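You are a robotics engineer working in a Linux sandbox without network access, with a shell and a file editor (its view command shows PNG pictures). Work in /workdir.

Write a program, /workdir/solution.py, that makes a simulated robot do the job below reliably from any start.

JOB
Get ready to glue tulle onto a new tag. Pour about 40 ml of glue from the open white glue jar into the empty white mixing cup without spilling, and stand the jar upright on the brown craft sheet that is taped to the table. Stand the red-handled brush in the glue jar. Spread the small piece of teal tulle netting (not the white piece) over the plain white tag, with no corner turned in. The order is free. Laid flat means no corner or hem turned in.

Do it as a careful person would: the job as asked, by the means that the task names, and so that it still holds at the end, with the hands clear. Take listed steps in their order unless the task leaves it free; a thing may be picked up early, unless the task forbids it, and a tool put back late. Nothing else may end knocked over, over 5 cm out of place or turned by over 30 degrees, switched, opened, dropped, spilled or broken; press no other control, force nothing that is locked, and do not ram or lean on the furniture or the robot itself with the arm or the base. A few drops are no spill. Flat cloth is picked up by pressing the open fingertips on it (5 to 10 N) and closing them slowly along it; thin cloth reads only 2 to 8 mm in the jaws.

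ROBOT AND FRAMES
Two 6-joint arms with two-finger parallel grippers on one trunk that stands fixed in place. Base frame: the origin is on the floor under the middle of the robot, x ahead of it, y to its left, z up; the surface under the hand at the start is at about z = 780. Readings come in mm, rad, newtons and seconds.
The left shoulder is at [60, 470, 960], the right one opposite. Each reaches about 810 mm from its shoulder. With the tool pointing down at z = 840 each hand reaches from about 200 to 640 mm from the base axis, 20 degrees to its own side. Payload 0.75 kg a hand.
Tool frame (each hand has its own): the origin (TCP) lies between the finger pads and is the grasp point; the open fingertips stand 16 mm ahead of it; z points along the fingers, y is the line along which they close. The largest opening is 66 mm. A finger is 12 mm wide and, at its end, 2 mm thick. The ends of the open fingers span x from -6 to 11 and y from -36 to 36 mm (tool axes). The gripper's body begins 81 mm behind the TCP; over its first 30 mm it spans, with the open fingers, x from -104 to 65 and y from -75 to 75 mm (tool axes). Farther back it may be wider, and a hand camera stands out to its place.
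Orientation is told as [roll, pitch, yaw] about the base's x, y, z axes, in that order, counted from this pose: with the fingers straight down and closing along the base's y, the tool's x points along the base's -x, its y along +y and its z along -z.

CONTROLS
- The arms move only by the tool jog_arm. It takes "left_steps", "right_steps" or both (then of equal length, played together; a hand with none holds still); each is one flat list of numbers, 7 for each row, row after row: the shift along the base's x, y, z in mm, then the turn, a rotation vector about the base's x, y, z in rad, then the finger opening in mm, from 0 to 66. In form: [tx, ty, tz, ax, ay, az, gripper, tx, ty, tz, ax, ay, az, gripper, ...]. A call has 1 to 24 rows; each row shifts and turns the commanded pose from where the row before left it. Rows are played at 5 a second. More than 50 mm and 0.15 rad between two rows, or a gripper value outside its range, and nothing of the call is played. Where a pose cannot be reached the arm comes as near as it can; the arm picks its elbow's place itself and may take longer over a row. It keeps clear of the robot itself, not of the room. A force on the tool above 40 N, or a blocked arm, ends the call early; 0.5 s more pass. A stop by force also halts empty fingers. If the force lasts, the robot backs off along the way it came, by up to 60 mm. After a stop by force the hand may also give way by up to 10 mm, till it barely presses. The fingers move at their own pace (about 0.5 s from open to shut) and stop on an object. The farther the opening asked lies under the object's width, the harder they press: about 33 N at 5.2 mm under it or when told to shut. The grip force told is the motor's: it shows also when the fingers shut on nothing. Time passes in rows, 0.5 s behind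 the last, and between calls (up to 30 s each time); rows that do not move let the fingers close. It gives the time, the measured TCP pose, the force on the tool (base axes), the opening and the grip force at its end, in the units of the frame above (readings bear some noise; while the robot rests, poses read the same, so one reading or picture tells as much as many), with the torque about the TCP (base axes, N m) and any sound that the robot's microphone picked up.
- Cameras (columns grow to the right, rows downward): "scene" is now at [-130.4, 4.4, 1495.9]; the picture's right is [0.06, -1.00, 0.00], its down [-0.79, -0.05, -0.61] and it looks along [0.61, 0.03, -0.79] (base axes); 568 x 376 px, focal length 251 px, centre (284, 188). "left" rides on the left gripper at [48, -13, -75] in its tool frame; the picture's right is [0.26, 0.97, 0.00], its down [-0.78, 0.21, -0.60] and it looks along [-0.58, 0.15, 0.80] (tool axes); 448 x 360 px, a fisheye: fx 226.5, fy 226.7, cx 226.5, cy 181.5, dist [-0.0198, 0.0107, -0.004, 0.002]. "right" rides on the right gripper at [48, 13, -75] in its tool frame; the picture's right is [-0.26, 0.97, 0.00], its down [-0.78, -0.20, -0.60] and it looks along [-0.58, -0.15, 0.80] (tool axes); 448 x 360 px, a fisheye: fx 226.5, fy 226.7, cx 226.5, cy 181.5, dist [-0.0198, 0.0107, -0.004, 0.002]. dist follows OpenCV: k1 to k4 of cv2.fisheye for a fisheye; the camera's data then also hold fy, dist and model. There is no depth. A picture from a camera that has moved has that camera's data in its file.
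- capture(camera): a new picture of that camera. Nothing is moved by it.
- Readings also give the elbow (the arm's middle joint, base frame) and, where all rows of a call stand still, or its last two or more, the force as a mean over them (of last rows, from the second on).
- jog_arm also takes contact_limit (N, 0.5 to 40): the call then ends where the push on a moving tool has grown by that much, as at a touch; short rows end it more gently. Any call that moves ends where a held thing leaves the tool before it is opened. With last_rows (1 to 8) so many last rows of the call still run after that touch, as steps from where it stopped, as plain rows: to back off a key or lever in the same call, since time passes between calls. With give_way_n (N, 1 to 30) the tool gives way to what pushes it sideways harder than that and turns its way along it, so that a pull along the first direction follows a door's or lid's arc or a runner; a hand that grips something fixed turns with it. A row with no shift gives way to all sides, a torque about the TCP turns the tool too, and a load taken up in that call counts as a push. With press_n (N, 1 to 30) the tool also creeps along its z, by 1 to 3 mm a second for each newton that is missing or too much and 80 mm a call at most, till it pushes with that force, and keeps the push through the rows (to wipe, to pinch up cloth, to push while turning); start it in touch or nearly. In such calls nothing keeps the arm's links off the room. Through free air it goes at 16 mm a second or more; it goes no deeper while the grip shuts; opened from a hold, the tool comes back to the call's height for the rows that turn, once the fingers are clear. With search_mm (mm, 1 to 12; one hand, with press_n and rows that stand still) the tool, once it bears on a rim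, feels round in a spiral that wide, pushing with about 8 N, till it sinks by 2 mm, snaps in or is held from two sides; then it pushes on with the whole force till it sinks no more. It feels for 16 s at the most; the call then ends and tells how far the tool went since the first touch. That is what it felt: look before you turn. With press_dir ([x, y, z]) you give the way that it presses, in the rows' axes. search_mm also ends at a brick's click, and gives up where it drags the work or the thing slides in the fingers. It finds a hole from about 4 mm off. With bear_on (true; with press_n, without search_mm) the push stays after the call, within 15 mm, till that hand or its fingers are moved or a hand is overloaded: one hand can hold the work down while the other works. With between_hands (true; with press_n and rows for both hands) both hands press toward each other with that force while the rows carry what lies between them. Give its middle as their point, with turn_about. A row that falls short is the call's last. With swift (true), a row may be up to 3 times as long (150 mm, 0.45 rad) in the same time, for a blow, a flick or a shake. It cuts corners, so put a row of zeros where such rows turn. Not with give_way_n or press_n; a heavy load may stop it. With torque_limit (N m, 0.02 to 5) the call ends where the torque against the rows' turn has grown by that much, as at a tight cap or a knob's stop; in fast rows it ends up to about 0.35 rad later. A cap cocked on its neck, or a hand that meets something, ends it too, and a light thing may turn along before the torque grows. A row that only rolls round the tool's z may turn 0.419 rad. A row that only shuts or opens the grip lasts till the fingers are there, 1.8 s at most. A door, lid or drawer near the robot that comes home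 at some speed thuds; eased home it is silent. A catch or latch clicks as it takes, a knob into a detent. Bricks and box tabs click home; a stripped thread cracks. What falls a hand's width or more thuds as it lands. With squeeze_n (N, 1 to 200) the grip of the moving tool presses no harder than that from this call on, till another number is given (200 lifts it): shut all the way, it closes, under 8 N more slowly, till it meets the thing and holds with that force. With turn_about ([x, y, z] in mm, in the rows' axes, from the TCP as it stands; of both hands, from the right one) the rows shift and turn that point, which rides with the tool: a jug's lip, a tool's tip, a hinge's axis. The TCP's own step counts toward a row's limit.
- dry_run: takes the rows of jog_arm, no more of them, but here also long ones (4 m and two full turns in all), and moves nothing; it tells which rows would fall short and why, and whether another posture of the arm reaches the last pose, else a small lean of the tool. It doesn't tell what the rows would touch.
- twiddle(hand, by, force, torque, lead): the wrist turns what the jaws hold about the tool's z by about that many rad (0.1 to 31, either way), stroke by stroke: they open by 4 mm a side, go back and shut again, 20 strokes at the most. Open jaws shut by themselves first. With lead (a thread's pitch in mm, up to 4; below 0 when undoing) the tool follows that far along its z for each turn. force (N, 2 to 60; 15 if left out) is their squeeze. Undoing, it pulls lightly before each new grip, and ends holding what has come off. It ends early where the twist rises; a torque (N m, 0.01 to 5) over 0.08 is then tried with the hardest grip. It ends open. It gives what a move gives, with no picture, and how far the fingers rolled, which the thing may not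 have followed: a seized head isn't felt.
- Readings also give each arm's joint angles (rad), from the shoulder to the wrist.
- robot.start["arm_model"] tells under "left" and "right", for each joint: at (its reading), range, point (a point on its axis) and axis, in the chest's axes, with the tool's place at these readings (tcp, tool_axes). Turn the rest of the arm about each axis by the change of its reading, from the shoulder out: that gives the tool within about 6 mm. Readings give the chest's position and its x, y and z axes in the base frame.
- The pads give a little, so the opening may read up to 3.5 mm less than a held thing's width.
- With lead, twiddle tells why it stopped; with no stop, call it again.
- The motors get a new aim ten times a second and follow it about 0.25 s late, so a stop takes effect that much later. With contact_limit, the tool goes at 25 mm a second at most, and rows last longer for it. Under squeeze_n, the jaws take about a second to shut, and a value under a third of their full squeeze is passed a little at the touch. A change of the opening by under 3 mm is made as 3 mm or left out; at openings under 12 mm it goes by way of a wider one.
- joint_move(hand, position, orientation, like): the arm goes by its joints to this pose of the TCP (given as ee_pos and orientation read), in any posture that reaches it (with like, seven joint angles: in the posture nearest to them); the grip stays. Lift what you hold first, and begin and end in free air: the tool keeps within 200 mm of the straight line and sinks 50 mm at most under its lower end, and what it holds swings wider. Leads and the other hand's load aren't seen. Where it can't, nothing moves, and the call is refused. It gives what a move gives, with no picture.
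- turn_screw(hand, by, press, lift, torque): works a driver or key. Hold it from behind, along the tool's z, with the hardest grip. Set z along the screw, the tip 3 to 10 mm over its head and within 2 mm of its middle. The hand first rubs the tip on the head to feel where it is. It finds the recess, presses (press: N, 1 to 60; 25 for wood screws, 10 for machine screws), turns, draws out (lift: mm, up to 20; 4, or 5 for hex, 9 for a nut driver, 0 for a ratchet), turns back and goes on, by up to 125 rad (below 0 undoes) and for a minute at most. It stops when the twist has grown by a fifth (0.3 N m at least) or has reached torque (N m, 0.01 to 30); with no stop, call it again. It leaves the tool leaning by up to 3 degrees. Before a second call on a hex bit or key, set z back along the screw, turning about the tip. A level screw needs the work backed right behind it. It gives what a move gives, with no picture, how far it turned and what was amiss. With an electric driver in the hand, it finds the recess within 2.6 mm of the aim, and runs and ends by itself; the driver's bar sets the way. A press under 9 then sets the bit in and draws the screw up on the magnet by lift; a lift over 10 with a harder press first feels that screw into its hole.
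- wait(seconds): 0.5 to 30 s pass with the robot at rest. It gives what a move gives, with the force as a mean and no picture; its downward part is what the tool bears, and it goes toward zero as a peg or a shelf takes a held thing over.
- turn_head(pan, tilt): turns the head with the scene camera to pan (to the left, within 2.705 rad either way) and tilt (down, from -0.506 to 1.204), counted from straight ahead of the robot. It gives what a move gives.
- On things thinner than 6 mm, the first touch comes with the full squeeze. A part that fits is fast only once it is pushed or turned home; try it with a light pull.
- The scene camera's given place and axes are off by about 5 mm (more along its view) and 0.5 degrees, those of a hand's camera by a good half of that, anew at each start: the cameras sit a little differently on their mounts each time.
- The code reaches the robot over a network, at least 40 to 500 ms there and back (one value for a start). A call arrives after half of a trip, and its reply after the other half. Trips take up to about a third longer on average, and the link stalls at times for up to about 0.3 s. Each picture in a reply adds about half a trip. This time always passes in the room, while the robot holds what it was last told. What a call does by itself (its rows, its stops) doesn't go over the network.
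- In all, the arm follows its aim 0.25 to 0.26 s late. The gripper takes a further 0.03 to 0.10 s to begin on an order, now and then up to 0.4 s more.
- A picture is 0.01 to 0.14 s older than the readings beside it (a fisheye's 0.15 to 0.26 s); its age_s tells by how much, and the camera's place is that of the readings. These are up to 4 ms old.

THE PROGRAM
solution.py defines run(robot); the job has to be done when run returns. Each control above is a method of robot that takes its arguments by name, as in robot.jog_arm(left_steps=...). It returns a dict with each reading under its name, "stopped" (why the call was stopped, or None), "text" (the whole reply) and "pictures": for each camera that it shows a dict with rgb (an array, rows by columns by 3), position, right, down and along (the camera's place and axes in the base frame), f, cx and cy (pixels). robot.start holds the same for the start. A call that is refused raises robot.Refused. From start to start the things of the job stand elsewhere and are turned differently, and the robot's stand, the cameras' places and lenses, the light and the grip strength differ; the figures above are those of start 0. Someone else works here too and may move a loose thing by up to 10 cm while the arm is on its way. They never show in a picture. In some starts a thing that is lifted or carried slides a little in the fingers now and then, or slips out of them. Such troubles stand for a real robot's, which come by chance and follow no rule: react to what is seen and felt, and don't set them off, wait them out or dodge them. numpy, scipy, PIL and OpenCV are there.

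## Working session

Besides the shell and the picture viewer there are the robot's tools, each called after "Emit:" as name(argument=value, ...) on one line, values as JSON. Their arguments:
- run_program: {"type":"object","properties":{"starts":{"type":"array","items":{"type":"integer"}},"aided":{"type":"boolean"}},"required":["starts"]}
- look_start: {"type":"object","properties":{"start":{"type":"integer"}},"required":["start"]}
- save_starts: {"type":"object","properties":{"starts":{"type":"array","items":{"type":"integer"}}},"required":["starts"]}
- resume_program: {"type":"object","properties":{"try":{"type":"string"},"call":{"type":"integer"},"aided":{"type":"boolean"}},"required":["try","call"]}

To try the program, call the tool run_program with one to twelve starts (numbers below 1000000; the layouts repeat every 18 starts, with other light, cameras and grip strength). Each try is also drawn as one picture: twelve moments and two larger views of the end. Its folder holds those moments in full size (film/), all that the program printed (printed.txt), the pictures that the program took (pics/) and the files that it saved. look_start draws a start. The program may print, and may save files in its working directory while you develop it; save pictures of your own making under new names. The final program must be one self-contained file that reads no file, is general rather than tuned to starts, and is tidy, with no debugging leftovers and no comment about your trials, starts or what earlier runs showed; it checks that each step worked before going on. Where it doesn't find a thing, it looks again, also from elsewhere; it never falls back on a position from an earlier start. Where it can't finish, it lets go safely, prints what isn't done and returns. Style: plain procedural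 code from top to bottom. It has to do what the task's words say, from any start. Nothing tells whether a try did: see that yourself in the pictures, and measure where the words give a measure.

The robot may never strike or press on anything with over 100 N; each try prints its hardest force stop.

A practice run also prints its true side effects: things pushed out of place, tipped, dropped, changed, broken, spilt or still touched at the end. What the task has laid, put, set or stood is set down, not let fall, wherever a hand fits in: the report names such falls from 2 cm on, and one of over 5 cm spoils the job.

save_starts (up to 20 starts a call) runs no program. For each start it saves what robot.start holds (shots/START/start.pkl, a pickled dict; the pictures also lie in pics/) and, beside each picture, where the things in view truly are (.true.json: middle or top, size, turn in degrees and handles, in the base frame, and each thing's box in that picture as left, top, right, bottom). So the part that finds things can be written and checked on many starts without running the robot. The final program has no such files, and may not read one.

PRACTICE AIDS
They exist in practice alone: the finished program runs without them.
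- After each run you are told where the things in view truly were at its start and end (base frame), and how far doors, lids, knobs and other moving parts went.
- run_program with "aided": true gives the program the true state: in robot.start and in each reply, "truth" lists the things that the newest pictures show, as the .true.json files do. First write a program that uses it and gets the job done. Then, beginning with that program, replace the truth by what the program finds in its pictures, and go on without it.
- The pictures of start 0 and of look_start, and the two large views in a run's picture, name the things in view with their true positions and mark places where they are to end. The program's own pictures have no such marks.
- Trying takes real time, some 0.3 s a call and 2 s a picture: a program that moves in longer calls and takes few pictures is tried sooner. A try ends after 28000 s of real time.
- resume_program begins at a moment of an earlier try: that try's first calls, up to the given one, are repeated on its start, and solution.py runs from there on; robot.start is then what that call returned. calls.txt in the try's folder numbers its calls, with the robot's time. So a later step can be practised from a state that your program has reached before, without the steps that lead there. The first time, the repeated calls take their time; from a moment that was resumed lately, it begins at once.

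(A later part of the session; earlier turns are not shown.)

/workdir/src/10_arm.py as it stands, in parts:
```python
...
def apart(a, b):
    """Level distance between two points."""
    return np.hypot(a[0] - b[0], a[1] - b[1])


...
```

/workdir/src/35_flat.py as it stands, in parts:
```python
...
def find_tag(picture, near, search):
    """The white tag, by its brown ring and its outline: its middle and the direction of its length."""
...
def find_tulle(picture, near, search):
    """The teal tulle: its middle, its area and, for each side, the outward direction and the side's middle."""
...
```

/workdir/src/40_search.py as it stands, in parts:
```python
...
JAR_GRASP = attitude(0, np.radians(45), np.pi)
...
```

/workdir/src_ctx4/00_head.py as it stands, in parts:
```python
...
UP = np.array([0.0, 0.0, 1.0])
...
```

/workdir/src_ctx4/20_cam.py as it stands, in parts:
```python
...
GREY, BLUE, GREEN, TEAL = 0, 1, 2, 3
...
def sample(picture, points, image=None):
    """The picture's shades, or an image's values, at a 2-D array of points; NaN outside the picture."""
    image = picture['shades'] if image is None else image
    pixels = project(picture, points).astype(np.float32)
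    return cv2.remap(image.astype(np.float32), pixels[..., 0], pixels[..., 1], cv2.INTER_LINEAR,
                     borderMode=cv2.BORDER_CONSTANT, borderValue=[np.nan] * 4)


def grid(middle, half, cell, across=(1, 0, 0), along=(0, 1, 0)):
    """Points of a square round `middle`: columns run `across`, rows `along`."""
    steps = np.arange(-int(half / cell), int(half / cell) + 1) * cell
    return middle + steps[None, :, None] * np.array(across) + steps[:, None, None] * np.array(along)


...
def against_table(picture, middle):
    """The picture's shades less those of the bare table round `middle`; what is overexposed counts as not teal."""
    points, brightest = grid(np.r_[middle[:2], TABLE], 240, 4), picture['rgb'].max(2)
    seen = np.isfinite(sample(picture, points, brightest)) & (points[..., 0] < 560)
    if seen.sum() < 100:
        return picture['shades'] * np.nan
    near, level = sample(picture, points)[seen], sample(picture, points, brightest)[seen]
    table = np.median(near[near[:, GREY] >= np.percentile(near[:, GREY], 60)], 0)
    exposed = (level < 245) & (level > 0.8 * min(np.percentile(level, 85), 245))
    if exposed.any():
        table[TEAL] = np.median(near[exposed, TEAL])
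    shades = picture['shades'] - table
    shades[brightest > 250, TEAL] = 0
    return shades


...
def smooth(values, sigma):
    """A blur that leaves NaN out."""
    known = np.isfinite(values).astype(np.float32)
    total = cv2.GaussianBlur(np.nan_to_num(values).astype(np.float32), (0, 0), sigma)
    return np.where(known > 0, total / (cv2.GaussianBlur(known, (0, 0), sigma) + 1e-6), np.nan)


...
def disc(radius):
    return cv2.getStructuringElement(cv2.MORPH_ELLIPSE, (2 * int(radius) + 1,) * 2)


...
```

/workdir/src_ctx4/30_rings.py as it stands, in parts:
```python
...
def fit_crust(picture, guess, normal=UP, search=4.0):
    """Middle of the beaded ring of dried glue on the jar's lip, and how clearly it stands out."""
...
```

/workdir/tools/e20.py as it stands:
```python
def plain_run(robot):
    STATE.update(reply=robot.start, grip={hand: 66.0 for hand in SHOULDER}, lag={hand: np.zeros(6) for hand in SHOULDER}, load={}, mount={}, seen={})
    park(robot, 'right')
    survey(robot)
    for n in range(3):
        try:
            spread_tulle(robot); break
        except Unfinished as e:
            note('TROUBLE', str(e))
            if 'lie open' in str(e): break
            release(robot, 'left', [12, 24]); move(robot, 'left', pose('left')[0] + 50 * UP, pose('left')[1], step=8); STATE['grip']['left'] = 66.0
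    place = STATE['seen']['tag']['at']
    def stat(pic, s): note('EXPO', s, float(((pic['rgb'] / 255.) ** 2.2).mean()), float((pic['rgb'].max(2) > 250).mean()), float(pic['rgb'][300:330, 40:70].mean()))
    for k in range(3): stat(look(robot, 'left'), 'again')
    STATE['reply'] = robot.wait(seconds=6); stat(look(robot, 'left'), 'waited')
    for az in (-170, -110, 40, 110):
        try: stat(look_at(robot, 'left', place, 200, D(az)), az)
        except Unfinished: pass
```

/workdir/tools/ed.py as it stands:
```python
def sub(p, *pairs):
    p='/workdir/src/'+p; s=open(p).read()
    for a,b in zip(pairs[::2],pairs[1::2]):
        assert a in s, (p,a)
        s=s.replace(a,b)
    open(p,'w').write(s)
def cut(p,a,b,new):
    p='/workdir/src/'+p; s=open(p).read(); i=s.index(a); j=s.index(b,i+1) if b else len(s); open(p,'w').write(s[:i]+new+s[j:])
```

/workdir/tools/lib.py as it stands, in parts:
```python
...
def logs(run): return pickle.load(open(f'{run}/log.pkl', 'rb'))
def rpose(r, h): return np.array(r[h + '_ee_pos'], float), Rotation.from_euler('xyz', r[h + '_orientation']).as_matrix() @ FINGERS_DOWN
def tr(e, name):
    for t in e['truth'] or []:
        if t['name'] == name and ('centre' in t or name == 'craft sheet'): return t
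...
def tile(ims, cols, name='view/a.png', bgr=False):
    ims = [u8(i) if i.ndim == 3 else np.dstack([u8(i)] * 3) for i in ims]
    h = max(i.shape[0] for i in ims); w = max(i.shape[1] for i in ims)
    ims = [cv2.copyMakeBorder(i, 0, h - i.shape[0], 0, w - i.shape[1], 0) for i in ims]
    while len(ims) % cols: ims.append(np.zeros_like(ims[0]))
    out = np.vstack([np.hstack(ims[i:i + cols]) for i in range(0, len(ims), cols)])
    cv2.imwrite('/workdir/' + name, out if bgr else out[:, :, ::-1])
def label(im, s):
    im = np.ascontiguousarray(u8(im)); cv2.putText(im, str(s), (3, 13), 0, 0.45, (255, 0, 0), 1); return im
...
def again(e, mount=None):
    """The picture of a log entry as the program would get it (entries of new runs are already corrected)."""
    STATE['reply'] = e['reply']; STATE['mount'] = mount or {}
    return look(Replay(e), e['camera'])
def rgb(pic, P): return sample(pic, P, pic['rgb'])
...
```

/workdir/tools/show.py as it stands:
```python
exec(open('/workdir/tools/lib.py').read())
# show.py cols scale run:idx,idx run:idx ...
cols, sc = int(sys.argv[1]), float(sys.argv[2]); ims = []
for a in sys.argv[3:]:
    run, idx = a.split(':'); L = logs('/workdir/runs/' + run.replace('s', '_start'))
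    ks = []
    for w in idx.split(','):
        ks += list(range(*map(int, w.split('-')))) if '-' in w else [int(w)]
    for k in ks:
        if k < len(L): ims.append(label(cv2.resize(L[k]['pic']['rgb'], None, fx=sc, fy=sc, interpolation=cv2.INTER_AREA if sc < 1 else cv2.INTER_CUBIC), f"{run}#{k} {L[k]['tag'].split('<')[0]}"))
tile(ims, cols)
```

```bash
cd /workdir && for s in 2 6 9 10 11 15 16 17 22; do echo == $s; grep -E "plan|slid|PINCH|lifted|RESULT|SPREAD|TROUBLE|STOP|Error" runs/023_start$s/dev.txt | cut -c1-130 | sed 's/  */ /g; s/T\[[^]]*\]//; s/top [0-9.]*//' ; grep -c "  down" runs/023_start$s/dev.txt;  grep EXPO runs/023_start$s/dev.txt | awk '{printf "%s:%s/%s/%s ", $3,$4,$5,$6}'; echo; done
```

```text
== 2
48s#8 slid [-15.0 26.0 0.00]  cz [0, 1, 1, 3]  open 1.0
58s#9 plan 11.3 [-0.20 0.98 0.00] 18.0 [-0.28 0.96 0.00] 5049.0  cz [0, 1, 1, 3]  open 1.0
75s#12 PINCH 1.20 11.9 lean 18.0  cz [1, 1, 1, 35]  open 0.8
77s#12 lifted [-4.3 3.7 -1.50]  cz [22, 0, 1, 56]  open 0.71
93s#13 RESULT  cz [9, 2, 2, 21]  open 0.94 off[8.5 0.98]
93s#13 SPREAD 10.1 -1.25 0.95
1
again:0.30/0.00/29.0 again:0.38/0.05/33.3 again:0.32/0.00/30.0 waited:0.31/0.00/28.9 -170:0.23/0.00/22.3 -110:0.30/0.00/30.2 40:0.26/0.00/22.6 110:0.34/0.04/29.1 
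== 6
31s#6 plan 35.3 [-0.11 0.99 0.00] 16.0 [-0.32 0.95 0.00] 5063.0  cz [0, 1, 1, 2]  open 0.99
61s#10 PINCH 0.90 10.7 lean 14.0  cz [7, 0, 1, 17]  open 0.94
62s#10 lifted [-4.1 6.6 -3.3]  cz [27, 0, 1, 38]  open 0.85
82s#11 RESULT  cz [2, 2, 3, 13]  open 0.98 off[-0.14 -2.00]
82s#11 TROUBLE the tulle doesn't lie open over the tag
2
again:0.51/0.33/46.1 again:0.51/0.34/46.5 again:0.54/0.39/48.8 waited:0.52/0.36/46.5 -170:0.45/0.34/41.0 -110:0.49/0.35/42.4 40:0.47/0.31/36.3 110:0.40/0.25/36.7 
== 9
48s#8 slid [-27.5 47.6 0.00]  cz [0, 1, 1, 3]  open 0.99
58s#9 plan 31.2 [-0.19 0.98 0.00] 4.0 [-0.44 0.90 0.00] 5105.0  cz [0, 1, 1, 3]  open 0.99
76s#12 PINCH 1.40 9.5 lean 4.0  cz [10, 0, 0, 7]  open 0.91
77s#12 lifted [-3.2 3.5 5.4]  cz [39, 0, 1, 36]  open 0.79
101s#13 RESULT  cz [5, 2, 3, 5]  open 1.0 off[0.92 -2.04]
101s#13 SPREAD 0.39 -1.61 1.05
1
again:0.40/0.06/37.4 again:0.38/0.03/36.5 again:0.34/0.01/33.9 waited:0.35/0.01/34.7 -170:0.30/0.01/28.1 -110:0.31/0.00/33.1 40:0.48/0.31/39.5 110:0.26/0.00/27.6 
== 10
28s#6 plan 39.6 [-0.17 0.99 0.00] 16.0 [0.45 0.90 0.00] 5117.0  cz [0, 1, 1, 2]  open 0.99
53s#10 PINCH 1.10 9.1 lean 18.0  cz [8, 0, 0, 15]  open 0.87
54s#10 lifted [-4.8 4.5 -0.10]  cz [32, 0, 0, 43]  open 0.76
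72s#11 RESULT  cz [7, 2, 2, 13]  open 0.95 off[0.73 0.68]
72s#11 SPREAD -0.11 -0.50 0.98
2
again:0.45/0.25/34.9 again:0.40/0.09/32.4 again:0.48/0.32/37.0 waited:0.37/0.04/30.7 -170:0.45/0.34/31.5 -110:0.44/0.24/36.7 40:0.56/0.43/39.6 110:0.42/0.23/31.0 
== 11
49s#8 slid [-57.5 99.6 0.00]  cz [0, 1, 1, 4]  open 1.0
58s#9 plan 31.7 [-0.19 0.98 0.00] 2.00 [0.41 0.91 0.00] 5354.0  cz [0, 1, 1, 4]  open 1.0
76s#12 PINCH 1.30 8.5 lean 2.00  cz [8, 0, 1, 14]  open 0.92
77s#12 lifted [-1.70 2.60 10.3]  cz [43, 0, 0, 49]  open 0.76
100s#13 RESULT  cz [3, 2, 3, 10]  open 0.99 off[5.3 4.6]
100s#13 SPREAD 5.6 6.7 0.96
1
again:0.39/0.07/27.5 again:0.30/0.00/23.2 again:0.38/0.06/27.2 waited:0.35/0.03/25.2 -170:0.26/0.00/26.3 -110:0.31/0.00/28.7 40:0.31/0.02/26.3 110:0.23/0.00/26.7 
== 15
28s#6 plan 51.8 [-0.16 0.99 0.00] 18.0 [-0.53 0.85 0.00] 5104.0  cz [0, 1, 1, 2]  open 0.99
49s#9 PINCH 1.50 9.6 lean 20.0  cz [8, 0, 0, 7]  open 0.93
50s#9 lifted [-4.1 4.4 -3.6]  cz [26, 0, 2, 29]  open 0.87
68s#10 RESULT  cz [3, 2, 3, 6]  open 0.99 off[-0.41 2.20]
68s#10 SPREAD -43.3 -105.8 0.48
68s#10 TROUBLE the tulle doesn't lie open over the tag
1
again:0.36/0.04/28.5 again:0.39/0.08/29.8 again:0.38/0.07/29.3 waited:0.37/0.05/28.7 -170:0.32/0.03/24.9 -110:0.36/0.07/29.8 40:0.42/0.16/29.0 110:0.43/0.24/29.8 
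== 16
28s#6 plan 41.9 [-0.08 1.00 0.00] 0.00 [-0.35 0.94 0.00] 5165.0  cz [0, 1, 1, 2]  open 0.99
47s#9 PINCH 1.30 9.8 lean 0.00  cz [2, 1, 1, 14]  open 0.94
49s#9 lifted [-2.20 3.4 4.4]  cz [29, 0, 0, 43]  open 0.8
69s#10 RESULT  cz [4, 3, 3, 7]  open 0.99 off[14.4 6.6]
69s#10 SPREAD 13.5 7.1 0.97
1
again:0.32/0.00/34.2 again:0.27/0.00/30.6 again:0.35/0.01/35.9 waited:0.30/0.00/32.8 -170:0.29/0.00/29.0 -110:0.27/0.00/30.6 40:0.35/0.05/32.8 110:0.24/0.00/26.1 
== 17
31s#6 plan 19.7 [-0.15 0.99 0.00] 30.0 [-0.02 1.00 0.00] 4721.0  cz [0, 1, 1, 2]  open 0.99
53s#9 PINCH 1.00 10.6 lean 36.0  cz [11, 0, 0, 6]  open 0.93
54s#9 lifted [-4.6 6.6 -10.7]  cz [23, 0, 2, 22]  open 0.93
72s#10 RESULT  cz [7, 2, 3, 5]  open 0.99 off[-10.2 -10.8]
72s#10 SPREAD -8.9 -11.3 1.08
86s#14 STOPPED left stopped in row 24 (left hand): the force on the tool passed its limit at 40 N (the readings are from after the
102s#17 STOPPED left stopped in row 6 (left hand): the force on the tool passed its limit at 40 N (the readings are from after the
104s#17 STOPPED left stopped in row 9 (left hand): the force on the tool passed its limit at 40 N (the readings are from after the
1
again:0.37/0.01/32.4 again:0.33/0.00/29.8 again:0.42/0.10/35.4 waited:0.34/0.00/31.1 -170:0.32/0.00/26.6 -110:0.33/0.00/31.0 40:0.46/0.24/33.8 110:0.30/0.00/24.7 
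== 22
51s#8 slid [-32.5 56.3 0.00]  cz [0, 1, 1, 3]  open 1.0
61s#9 plan 28.8 [0.16 0.99 0.00] 4.0 [-0.31 0.95 0.00] 5290.0  cz [0, 1, 1, 3]  open 1.0
99s#14 PINCH 1.30 13.5 lean 4.0  cz [8, 1, 1, 17]  open 0.9
100s#14 lifted [-2.20 2.70 4.5]  cz [31, 0, 0, 46]  open 0.78
118s#15 RESULT  cz [2, 1, 3, 9]  open 0.97 off[-5.2 -2.73]
118s#15 SPREAD -5.7 -3.5 0.97
3
again:0.43/0.17/37.5 again:0.29/0.00/29.8 again:0.30/0.00/30.2 waited:0.37/0.02/34.7 -170:0.46/0.31/36.6 -110:0.33/0.00/30.9 40:0.30/0.00/25.4 110:0.26/0.00/24.4 
```

```bash
cd /workdir
python3 - <<'E'
exec(open('tools/lib.py').read())
ims=[]
for s in (2,6,9,10,11,15,16,17,22):
    L=logs(f'runs/023_start{s}'); k0=[k for k,e in enumerate(L) if 'tulle_is_spread' in e['tag']][0]; out=[]
    for k in range(k0,len(L)):
        e=L[k]; pic=again(e); g=tr(L[k0],'white chipboard tag'); c=np.array(g['centre'],float)
        tag=find_tag(pic,c,60); t=find_tulle(pic,c,90)
        out.append(('T' if tag else '-')+(f"{t['area']:.0f}({apart(t['at'],c):.0f})" if t else '----'))
        if s in (6,15,10) and k-k0 in (0,5,6,7,8): ims.append(label(rgb(pic,grid(c,90,0.75,(0,-1,0),(-1,0,0))),f'{s}+{k-k0}'))
    print(s,out)
tile(ims,5)
E
```

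```text
2 ['T4855(7)', 'T4918(7)', 'T4874(8)', 'T4893(7)', 'T4895(7)', 'T4911(9)', 'T4761(8)', 'T4835(7)', 'T4862(8)']
6 ['T----', 'T----', 'T----', 'T----', 'T----', 'T----', '-----', 'T3496(5)', 'T4301(6)']
9 ['T5420(5)', 'T5433(4)', 'T5438(4)', 'T5415(4)', 'T5403(4)', 'T5322(5)', 'T5370(5)', 'T4973(4)', 'T5188(4)']
10 ['T5012(4)', 'T4954(4)', 'T5129(3)', 'T2940(5)', 'T5114(3)', 'T----', 'T4095(6)', '-----', 'T4599(6)']
11 ['T5213(11)', 'T5304(10)', 'T5258(11)', 'T5296(11)', 'T5257(10)', '-5153(11)', 'T5154(12)', 'T5333(10)', '-5312(10)']
15 ['T2484(115)', 'T5276(2)', 'T4768(1)', 'T5148(1)', 'T5279(2)', 'T4986(2)', 'T4169(6)', 'T2498(124)', 'T----']
16 ['T5033(22)', 'T5066(21)', 'T5076(21)', 'T5071(21)', 'T5026(21)', 'T5087(21)', 'T5029(22)', '-5124(23)', 'T5146(22)']
17 ['T5113(23)', 'T5230(22)', 'T5251(23)', 'T4331(23)', 'T5257(22)', 'T5161(25)', 'T5144(24)', 'T----', 'T5370(22)']
22 ['T5217(3)', 'T5269(3)', 'T5229(3)', 'T5235(3)', 'T5247(3)', 'T----', 'T5151(3)', 'T5216(5)', 'T5149(4)']
```

View /workdir/view/a.png

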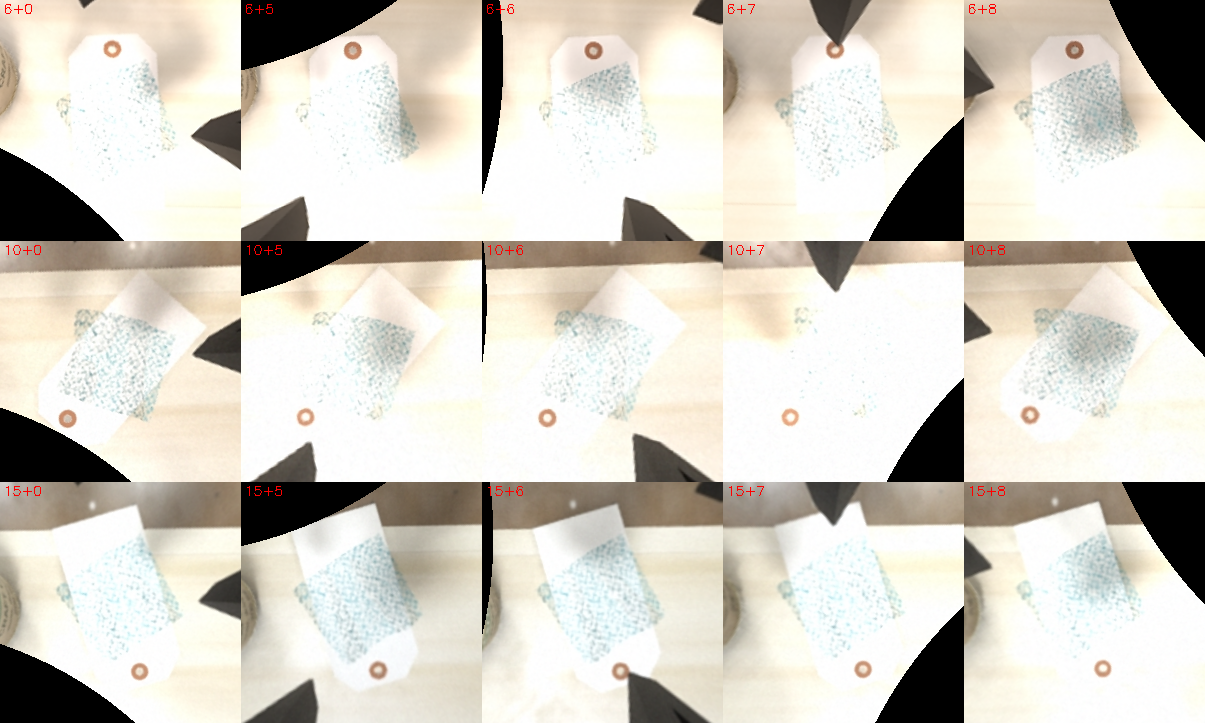

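```bash
cd /workdir && cat tools/ev_tulle.py; python3 - <<'E'
exec(open('tools/ed.py').read())
sub('20_cam.py',"""    shades[brightest > 250, TEAL] = 0
""","""    specks = cv2.morphologyEx(picture['rgb'][..., 0], cv2.MORPH_BLACKHAT, disc(2)) / 255
    shades[..., TEAL] = np.where(brightest > 250, np.clip(specks - 0.02, 0, 0.1), shades[..., TEAL])
""","what is overexposed counts as not teal","where it is overexposed, dark specks count as teal")
E
cat > tools/ev_spread.py <<'E'
exec(open('/workdir/tools/lib.py').read())
for run in sorted(sum([glob.glob(f'runs/{a}') for a in sys.argv[1:]],[])):
    L=logs(run); ks=[k for k,e in enumerate(L) if 'tulle_is_spread' in e['tag']]
    if not ks: continue
    k0=ks[0]; out=[]
    for k in range(k0,min(len(L),k0+9)):
        e=L[k]; pic=again(e); g=tr(L[k0],'white chipboard tag'); c=np.array(g['centre'],float)
        t=find_tulle(pic,c,40)
        out.append((f"{t['area']:.0f}({apart(t['at'],c):.0f})" if t else '----'))
    print(run[5:],' '.join(out))
E
python3 tools/ev_spread.py '022_*' '023_*'
```

```text
exec(open('/workdir/tools/lib.py').read())
for r in sorted(sum([glob.glob('/workdir/runs/'+p) for p in sys.argv[1:]],[])):
    out=[]; L=logs(r); last=None
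    for k,e in enumerate(L):
        T=[t for t in e['truth'] or [] if t['name']=='tulle piece' and 'centre' in t and t['centre'][0]<570]
        if e['camera']=='scene' or e['reply'][e['camera']+'_gripper_width']<60 or 'jar' in (e['tag'] or '') : continue
        if len(out)>22: break
        pic=again(e); c=on_plane(pic,pic['position']+pic['along']-0.4*pic['down'],np.array([0,0,780.]))
        f=find_tulle(pic,c,230)
        if T:
            u=project(pic,T[0]['centre']); vis=15<u[1]<170 and 70<u[0]<380 and np.linalg.norm(pic['position']-T[0]['centre'])<400
        if f and T and apart(f['at'],T[0]['centre'])<40: out.append(f"{k}:{f['area']/T[0]['lies_open']/100:.0f}/{f['score']:.2f}")
        elif f: out.append(f"{k}:FALSE{f['at'][:2]}/{f['score']:.2f}")
        elif T and vis: out.append(f'{k}:MISS')
    print(r[-11:],' '.join(out))
022_start0 ----
022_start1 ----
022_start12 4932(7)
022_start13 5123(15)
022_start15 4689(10)
022_start17 4779(29)
022_start4 5045(16)
022_start5 5169(2)
022_start6 ----
022_start9 4512(7)
023_start10 5018(4) 4993(4) 5123(3) 3374(5) 5114(3) 2416(8) 4300(6) ---- 4605(6)
023_start11 5213(11) 5304(10) 5258(11) 5296(11) 5257(10) 5153(11) 5154(12) 5333(10) 5312(10)
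023_start15 ---- 5276(2) 5004(1) 5283(1) 5291(2) 5148(2) 4754(2) ---- ----
023_start16 5033(22) 5066(21) 5076(21) 5071(21) 5026(21) 5087(21) 5029(22) 5124(23) 5146(22)
023_start17 5118(23) 5230(22) 5251(23) 4737(23) 5257(22) 5161(25) 5144(24) 3148(25) 5370(22)
023_start2 4855(7) 4918(7) 4874(8) 4893(7) 4895(7) 4911(9) 4761(8) 4835(7) 4862(8)
023_start22 5217(3) 5266(4) 5229(3) 5235(3) 5247(3) ---- 5151(3) 5216(5) 5149(4)
023_start6 ---- ---- ---- ---- ---- ---- ---- 3649(5) 4325(6)
023_start9 5420(5) 5433(4) 5438(4) 5415(4) 5403(4) 5322(5) 5370(5) 4990(4) 5188(4)
```

```bash
cd /workdir && python3 - <<'E'
exec(open('tools/lib.py').read())
a=[];b=[];c2=[]
for run,off in (('022_start0',0),('022_start1',0),('023_start15',0),('023_start6',0),('023_start22',5),('023_start9',0)):
    L=logs(f'runs/{run}'); k0=[k for k,e in enumerate(L) if 'tulle_is_spread' in e['tag']][0]
    e=L[k0+off]; pic=again(e); g=tr(L[k0],'white chipboard tag'); c=np.array(g['centre'],float); P=grid(c,90,0.75,(0,-1,0),(-1,0,0))
    sh=against_table(pic,c); a.append(label(rgb(pic,P),run)); b.append(128+2500*smooth(sample(pic,P,sh[...,TEAL]),2.7))
    specks = cv2.morphologyEx(pic['rgb'][..., 0], cv2.MORPH_BLACKHAT, disc(3)) / 255
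    c2.append(128+2500*(smooth(sample(pic,P,specks),2.7)-0.02))
tile(a+b+c2,6)
E
```

```text
(no output)
```

View /workdir/view/a.png

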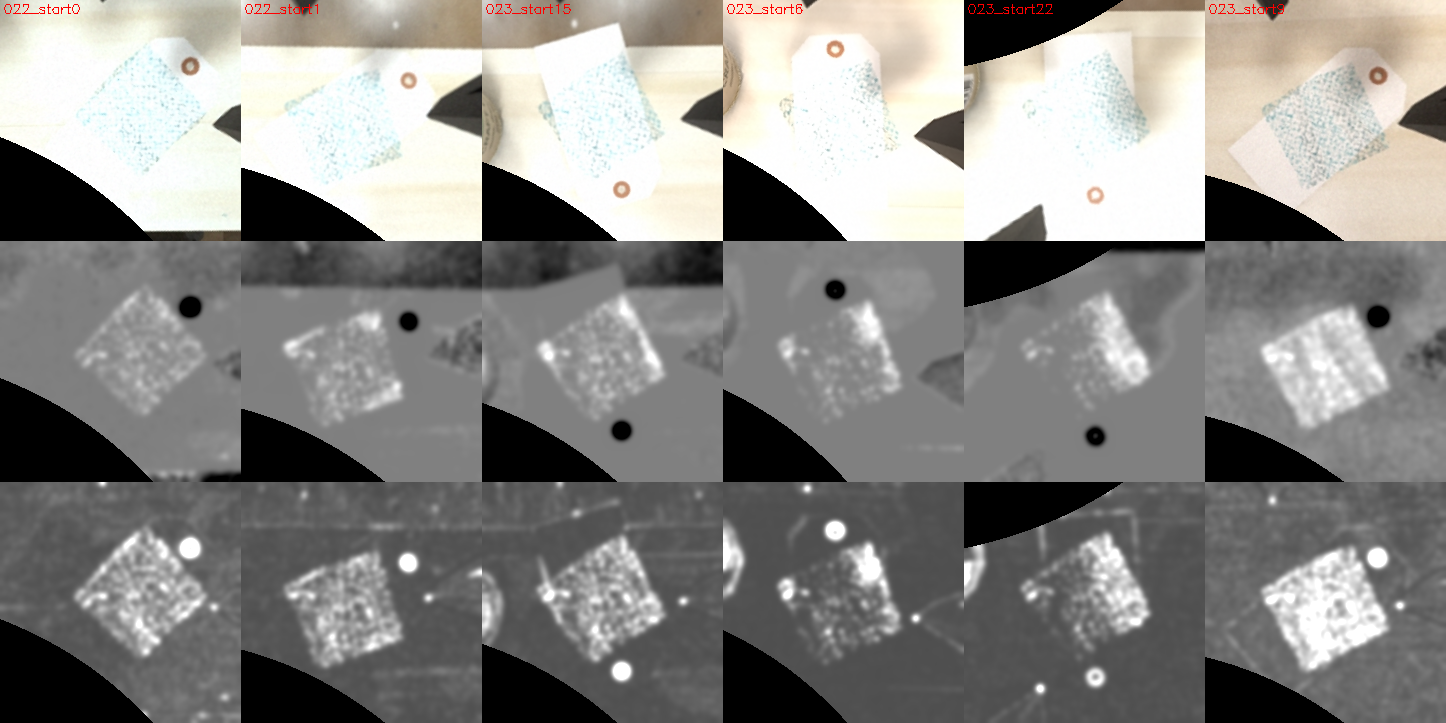

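```bash
cd /workdir && python3 - <<'E'
exec(open('tools/ed.py').read())
sub('20_cam.py',"cv2.MORPH_BLACKHAT, disc(2)) / 255","cv2.MORPH_BLACKHAT, disc(3)) / 255","np.clip(specks - 0.02, 0, 0.1)","np.clip(3 * (specks - 0.016), 0, 0.1)")
E
python3 tools/ev_spread.py '022_*' '023_start[612][052]' '023_start6'; python3 tools/ev_tulle.py '022_start[0169]' '023_start10' '020_start[04]' | cut -c1-330
```

```text
022_start0 5255(17)
022_start1 4964(14)
022_start12 4932(7)
022_start13 5123(15)
022_start15 4837(9)
022_start17 4779(29)
022_start4 5045(16)
022_start5 5169(2)
022_start6 ----
022_start9 4512(7)
023_start10 5032(4) 5028(4) 5119(3) 4055(4) 5114(3) 2678(8) 4577(5) ---- 4714(6)
023_start15 5160(3) 5308(2) 5311(2) 5327(1) 5336(2) 5304(2) 5308(2) 5232(4) 3437(10)
023_start22 5217(3) 5237(3) 5229(3) 5235(3) 5247(3) 3035(18) 5151(3) 5216(5) 5149(4)
023_start6 ---- 3670(4) 3354(5) ---- ---- ---- ---- 4523(5) 4415(5)
/020_start0 3:MISS 4:47/0.78 5:57/1.04 6:57/1.04 65:48/0.63 129:50/0.69 130:58/0.80 133:50/0.58 136:MISS 139:MISS
/020_start4 5:53/1.04 6:55/1.05 18:53/1.03 102:64/1.02 103:59/1.03 104:53/1.03 105:51/1.04 113:62/1.02 114:55/1.02 115:53/1.03 116:52/1.04 124:62/1.03 125:60/1.02 126:53/1.03 127:51/1.04
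/022_start0 2:MISS 3:37/0.73 4:55/0.99 5:61/1.03 6:61/1.04 7:64/1.03 8:56/1.04 18:53/1.03
/022_start1 2:49/1.04 4:50/1.04 6:50/1.04 15:50/1.03
/022_start6 2:54/1.04 4:48/1.05 5:40/0.90 6:53/1.05 15:MISS
/022_start9 4:48/1.04 6:52/1.05 15:51/1.03
023_start10 2:52/1.04 4:51/1.05 6:52/1.04 11:53/1.03 12:53/1.03 13:54/1.03 14:43/0.93 15:54/1.03 16:28/0.63 17:48/1.02 18:MISS 19:50/1.03
```

```bash
cd /workdir && grep -E "tilt [0-9.]+ volume|POURED" runs/020_start1/dev.txt | tail -9 | cut -c1-80; python3 tools/show.py 4 0.85 020s1:96,99,101,102,103 020s3:55,57,58 020s4:84,85,86,87
```

```text
400s#96 tilt 57.5 volume 0.00 0.46
402s#97 tilt 60.0 volume 0.00 0.50
405s#98 tilt 62.5 volume 0.00 0.72
408s#99 tilt 65.0 volume 0.00 0.42
411s#100 tilt 67.5 volume 16.7 0.79
414s#101 tilt 70.0 volume 24.3 0.57
417s#102 tilt 72.5 volume 35.3 0.61
423s#103 POURED (38.9, 0.69)
427s#104 POURED (41.2, 0.73)
```

View /workdir/view/a.png

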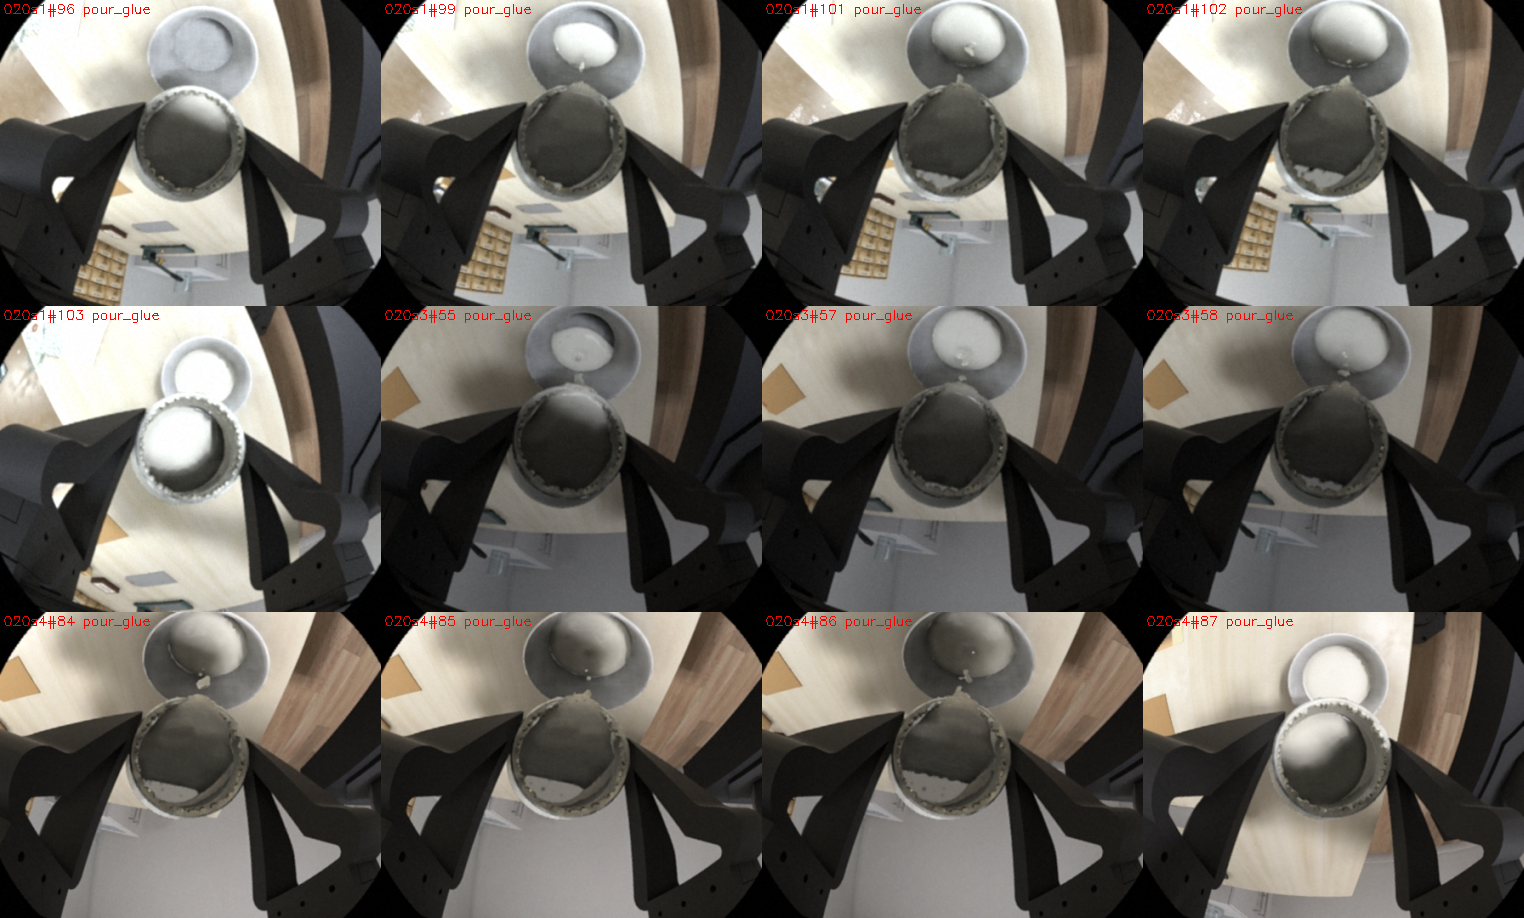

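```bash
cd /workdir && grep -nE "jar shut|  grip|STOP|TROUBLE|JAR|jar down|POURED" runs/020_start0/dev.txt | grep -v tulle | cut -c1-170 | awk 'NR<8 || NR>20' | head -30; for s in 1 3 4; do echo == $s; grep -E "jar shut|  grip" runs/020_start$s/dev.txt | cut -c1-100 | awk 'NR<4 || NR%5==0'; grep -E "JAR|jar down" runs/020_start$s/dev.txt; done
```

```text
53:172s#36 TROUBLE the tag was not found
85:320s#59 TROUBLE the tag was not found
95:355s#64 TROUBLE the tag is out of reach
104:400s#70 jar shut 54.6 [31.8] [-1.18 -0.30 -4.5]
105:403s#71   grip [1.21 -1.51 4.1] 0.27 53.6 J[487.0 264.0 896.0] tilt 4
118:454s#83 TROUBLE the cup was not found
125:494s#88 jar shut 53.9 [31.5] [-3.3 2.03 -2.88]
== 1
353s#83 jar shut 55.9 [32.3] [-1.19 -0.23 -6.8]
356s#84   grip [1.63 -0.78 3.7] 0.29 53.7 J[457.0 446.0 900.0] tilt 3
370s#86   grip [2.41 -0.77 2.88] 0.26 53.2 J[329.0 309.0 886.0] tilt 27
376s#88   grip [2.43 -0.92 2.27] 0.24 53.2 J[335.0 309.0 880.0] tilt 35
391s#93   grip [3.3 -1.28 1.94] 0.22 53.2 J[339.0 312.0 874.0] tilt 46
405s#98   grip [2.73 -0.68 1.37] 0.18 53.2 J[340.0 310.0 870.0] tilt 58
446s#104 jar down J[586.0 187.0 827.0] tilt 9
452s#105 JAR J[587.0 184.0 823.0] tilt 0
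== 3
180s#41 jar shut 54.0 [32.6] [-4.0 2.58 -3.6]
183s#42   grip [3.1 -0.35 2.66] 0.28 54.0 J[482.0 424.0 900.0] tilt 2
194s#44   grip [4.0 -0.49 2.83] 0.29 54.0 J[319.0 388.0 887.0] tilt 31
198s#46   grip [3.8 -0.60 2.72] 0.27 54.0 J[321.0 389.0 883.0] tilt 39
209s#51   grip [4.5 -0.81 2.19] 0.26 54.0 J[321.0 389.0 876.0] tilt 51
220s#56   grip [4.6 -1.01 1.77] 0.20 54.0 J[321.0 389.0 874.0] tilt 64
253s#60 jar down J[581.0 75.0 824.0] tilt 1
258s#61 JAR J[582.0 75.0 823.0] tilt 0
== 4
299s#67 jar shut 53.8 [33.1] [-3.6 -0.75 -4.2]
302s#68   grip [1.56 0.17 2.72] 0.23 53.3 J[506.0 300.0 900.0] tilt 2
315s#70   grip [1.36 0.59 2.00] 0.25 53.3 J[376.0 448.0 891.0] tilt 29
321s#72   grip [1.98 0.31 1.44] 0.26 53.3 J[373.0 445.0 883.0] tilt 36
336s#77   grip [2.13 0.51 1.33] 0.23 53.3 J[372.0 447.0 874.0] tilt 50
352s#82   grip [1.77 0.53 1.28] 0.18 53.3 J[372.0 447.0 874.0] tilt 62
395s#88 jar down J[624.0 164.0 823.0] tilt 0
401s#89 JAR J[624.0 166.0 823.0] tilt 0
```

```bash
cd /workdir && python3 - <<'E'
exec(open('tools/lib.py').read())
L=logs('runs/020_start0'); m=None
for k in list(range(70,84))+[88,89]:
    e=L[k]; pic=again(e); p,a=rpose(e['reply'],'left'); j=tr(e,'glue jar'); m=e['state']['mouth'] if e['state']['mouth'] is not None else m
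    if m is None: continue
    mid,clear=fit_crust(pic,p+a@m,a@JAR_GRASP.T@UP)
    print(k,f"t{e['reply']['t']:.0f}",p,'w',e['reply']['left_gripper_width'],e['reply']['left_grip_force'],'mouth',JAR_GRASP@a.T@(mid-p),f'{clear:.2f}',j and (j['centre'],j['tilt']))
E
python3 tools/show.py 6 0.55 020s0:71-76,79-83,89
```

```text
71 t403 [486.5 264.3 929. ] w 53.6 30.1 mouth [ 1.2 -1.5  4.1] 0.27 ([487.0, 264.0, 896.0], 4)
72 t408 [398.3 422.7 947.3] w 53.6 29.6 mouth [ 1.9 -1.2  4.2] 0.27 ([403.0, 424.0, 916.0], 9)
73 t411 [ 360.2  451.4 1007. ] w 53.6 29.1 mouth [ 1.8 -1.3  4.1] 0.25 ([366.0, 454.0, 976.0], 10)
74 t414 [ 473.1  459.5 1002.2] w 53.1 28.2 mouth [ 1.3 -1.5  2.8] 0.29 ([477.0, 464.0, 968.0], 10)
75 t418 [ 385.8  534.8 1008. ] w 53.1 28.3 mouth [ 1.6 -1.5  2.6] 0.30 ([391.0, 535.0, 974.0], 8)
76 t423 [ 435.4  376.1 1004.6] w 53.1 27.8 mouth [ 1.9 -1.4  2.8] 0.29 ([440.0, 381.0, 971.0], 9)
77 t428 [383.3 555.7 977.7] w 53.1 28.2 mouth [ 1.4 -1.7  2.4] 0.30 ([389.0, 555.0, 944.0], 8)
78 t431 [488.7 536.2 979. ] w 53.1 28.0 mouth [ 1.5 -1.6  2.8] 0.29 ([492.0, 539.0, 945.0], 9)
79 t436 [394.7 441.  908.7] w 53.1 28.0 mouth [ 1.4 -1.4  2.9] 0.29 ([400.0, 442.0, 875.0], 9)
80 t441 [502.5 324.9 977.7] w 53.1 27.1 mouth [ 1.5 -1.5  2.5] 0.29 ([504.0, 332.0, 942.0], 11)
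81 t445 [458.1 264.4 978.6] w 53.1 28.3 mouth [ 1.5 -0.7  2.4] 0.26 ([463.0, 271.0, 944.0], 8)
82 t450 [432.7 115.2 968.9] w 53.1 28.4 mouth [ 1.6 -1.7  2.5] 0.28 ([435.0, 127.0, 930.0], 13)
83 t454 [376.1 -13.2 984.2] w 53.1 27.7 mouth [ 1.2 -1.9  1.6] 0.26 ([379.0, 2.0, 941.0], 14)
88 t492 [484.7 263.8 852.6] w 65.9 0.0 mouth [ 3.6 -1.1  5.2] 0.30 ([489.0, 259.0, 822.0], 0)
89 t497 [485.2 264.1 928.8] w 53.8 30.7 mouth [ 2.8 -1.6  3.5] 0.28 ([486.0, 263.0, 896.0], 4)
```

View /workdir/view/a.png

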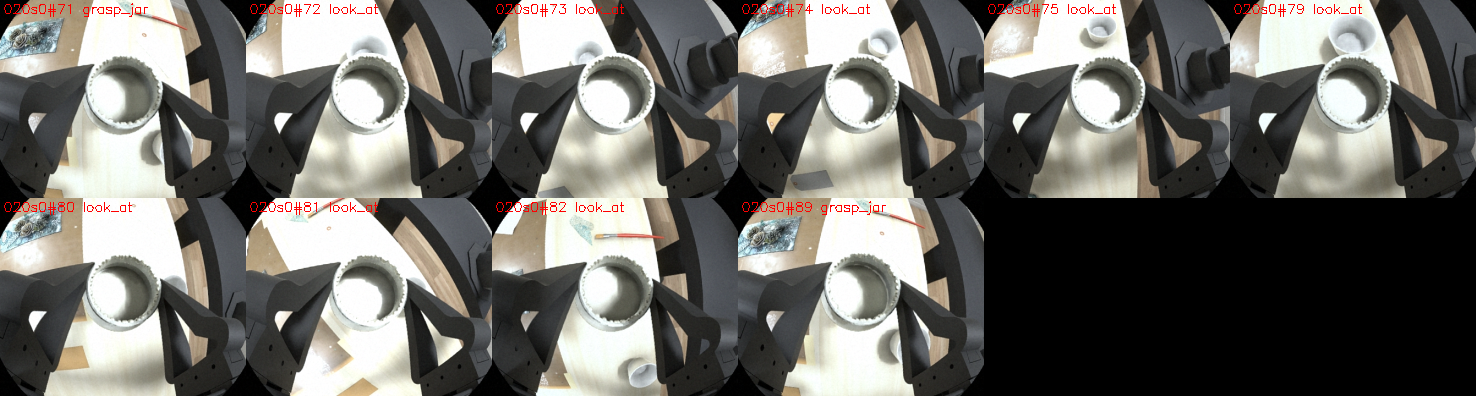

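```bash
cd /workdir && sed -n '125,175p' runs/020_start0/dev.txt | cut -c1-170 | grep -v "rim \[" | head -24; python3 - <<'E'
exec(open('tools/lib.py').read())
L=logs('runs/020_start0'); m=None
for k in list(range(89,108)):
    e=L[k]; pic=again(e); p,a=rpose(e['reply'],'left'); j=tr(e,'glue jar'); m=e['state']['mouth'] if e['state']['mouth'] is not None else m
    mid,clear=fit_crust(pic,p+a@m,a@JAR_GRASP.T@UP)
    print(k,e['tag'][:14],f"t{e['reply']['t']:.0f}",p,'w',e['reply']['left_gripper_width'],e['reply']['left_grip_force'],'mouth',JAR_GRASP@a.T@(mid-p),f'{clear:.2f}',j and (j['centre'],j['tilt']))
E
```

```text
494s#88 jar shut 53.9 [31.5] [-3.3 2.03 -2.88]
497s#89   grip [2.83 -1.57 3.5] 0.28 53.8 J[486.0 263.0 896.0] tilt 4
502s#90   notice cup None 
505s#91   notice cup None 
509s#92   notice cup None 
512s#93   notice cup None 
517s#94   notice cup None 
522s#95   notice cup None 
525s#96   notice cup None 
531s#97   notice cup None 
535s#98   notice cup None 
540s#99   notice cup None 
544s#100   notice cup None 
544s#100 TROUBLE the cup was not found
549s#100 STOPPED left stopped in row 19 (left hand): the held thing left the tool; the commanded pose is now the measured one 0.00
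555s#101   notice bare spot ([645.6 213.6 780.0], -0.02) err[-94.4 93.6]
557s#102   notice jar ([456.1 123.9 865.0], 0.95) err[12.1 -4.1]
560s#103   notice jar ([449.8 119.1 880.4], 1.08) err[5.8 -8.9]
566s#104   crust [442.8 125.3 859.6] [-7.0 6.2 -5.4] 0.56 0.27
570s#105   crust [441.1 126.4 859.5] [-1.68 1.11 -0.07] 0.50 0.34
575s#106   crust [439.5 126.3 859.4] [-1.66 -0.13 -0.16] 0.46 0.30
580s#106 jar shut 53.3 [33.2] [-2.45 -1.27 -3.1]
582s#106 STOPPED left stopped in row 8 (left hand): the held thing left the tool; the commanded pose is now the measured one 0.00
582s#106 TROUBLE the jar slipped out of the fingers
89 grasp_jar<pour t497 [485.2 264.1 928.8] w 53.8 30.7 mouth [ 2.8 -1.6  3.5] 0.28 ([486.0, 263.0, 896.0], 4)
90 look_at<locate t502 [394.5 438.5 916.4] w 53.6 30.7 mouth [ 3.2 -1.1  3.7] 0.30 ([400.0, 438.0, 884.0], 9)
91 look_at<locate t505 [355.8 467.1 976.5] w 53.6 30.4 mouth [ 2.9 -1.8  3.4] 0.28 ([361.0, 468.0, 944.0], 10)
92 look_at<locate t509 [466.9 477.  968.9] w 53.6 30.3 mouth [ 2.9 -1.2  3.4] 0.30 ([471.0, 480.0, 936.0], 11)
93 look_at<locate t512 [383.2 547.8 972.8] w 53.6 30.4 mouth [ 3.  -1.4  3.3] 0.29 ([388.0, 547.0, 941.0], 10)
94 look_at<locate t517 [431.2 393.6 972.9] w 53.4 30.6 mouth [ 2.8 -1.3  3.4] 0.28 ([436.0, 398.0, 941.0], 11)
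95 look_at<locate t522 [383.1 557.1 978. ] w 53.1 29.2 mouth [ 2.6 -1.5  1.5] 0.31 ([388.0, 555.0, 943.0], 7)
96 look_at<locate t525 [491.3 536.2 979.1] w 53.3 29.5 mouth [ 2.2 -1.6 -4.3] 0.26 ([493.0, 536.0, 937.0], 4)
97 look_at<locate t531 [501.8 325.2 971.8] w 53.1 29.0 mouth [ 3.2 -1.5 -8.4] 0.24 ([501.0, 327.0, 923.0], 2)
98 look_at<locate t535 [457.5 263.6 985.4] w 53.1 29.1 mouth [ 3.3 -0.9 -8.4] 0.27 ([458.0, 267.0, 938.0], 1)
99 look_at<locate t540 [433.5 116.  969.1] w 53.1 28.9 mouth [ 3.7 -1.9 -9.5] 0.24 ([433.0, 124.0, 917.0], 5)
100 look_at<locate t544 [375.3 -12.6 983.8] w 53.1 29.2 mouth [ 3.2 -1.7 -9.6] 0.22 ([378.0, -2.0, 927.0], 5)
101 look_at<locate t555 [605.2 246.8 977.8] w 65.9 0.0 mouth [-7.5  1.  34.6] 0.04 ([444.0, 128.0, 822.0], 0)
102 look_at<locate t557 [506.2 264.6 996.9] w 65.9 0.1 mouth [-9.   1.4 33.4] 0.04 ([444.0, 128.0, 822.0], 0)
103 look_at<locate t560 [ 465.4  132.8 1004. ] w 65.9 0.1 mouth [-5.3  6.  30.2] 0.02 ([444.0, 128.0, 822.0], 0)
104 grasp_jar<pour t566 [450.  122.5 931.7] w 65.9 0.1 mouth [ 3.   2.  20.8] 0.04 ([444.0, 128.0, 822.0], 0)
105 grasp_jar<pour t570 [444.5 128.5 884.1] w 65.9 0.1 mouth [-3.4  5.3 34.8] 0.05 ([444.0, 128.0, 822.0], 0)
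106 grasp_jar<pour t575 [441.7 130.2 851.8] w 65.9 0.1 mouth [ 4.4 -0.5  7.6] 0.30 ([444.0, 128.0, 822.0], 0)
107 look_at<locate t588 [601.9 244.  961.2] w 65.9 0.1 mouth [-9.4  3.1 34.4] 0.05 ([438.0, 115.0, 823.0], 1)
```

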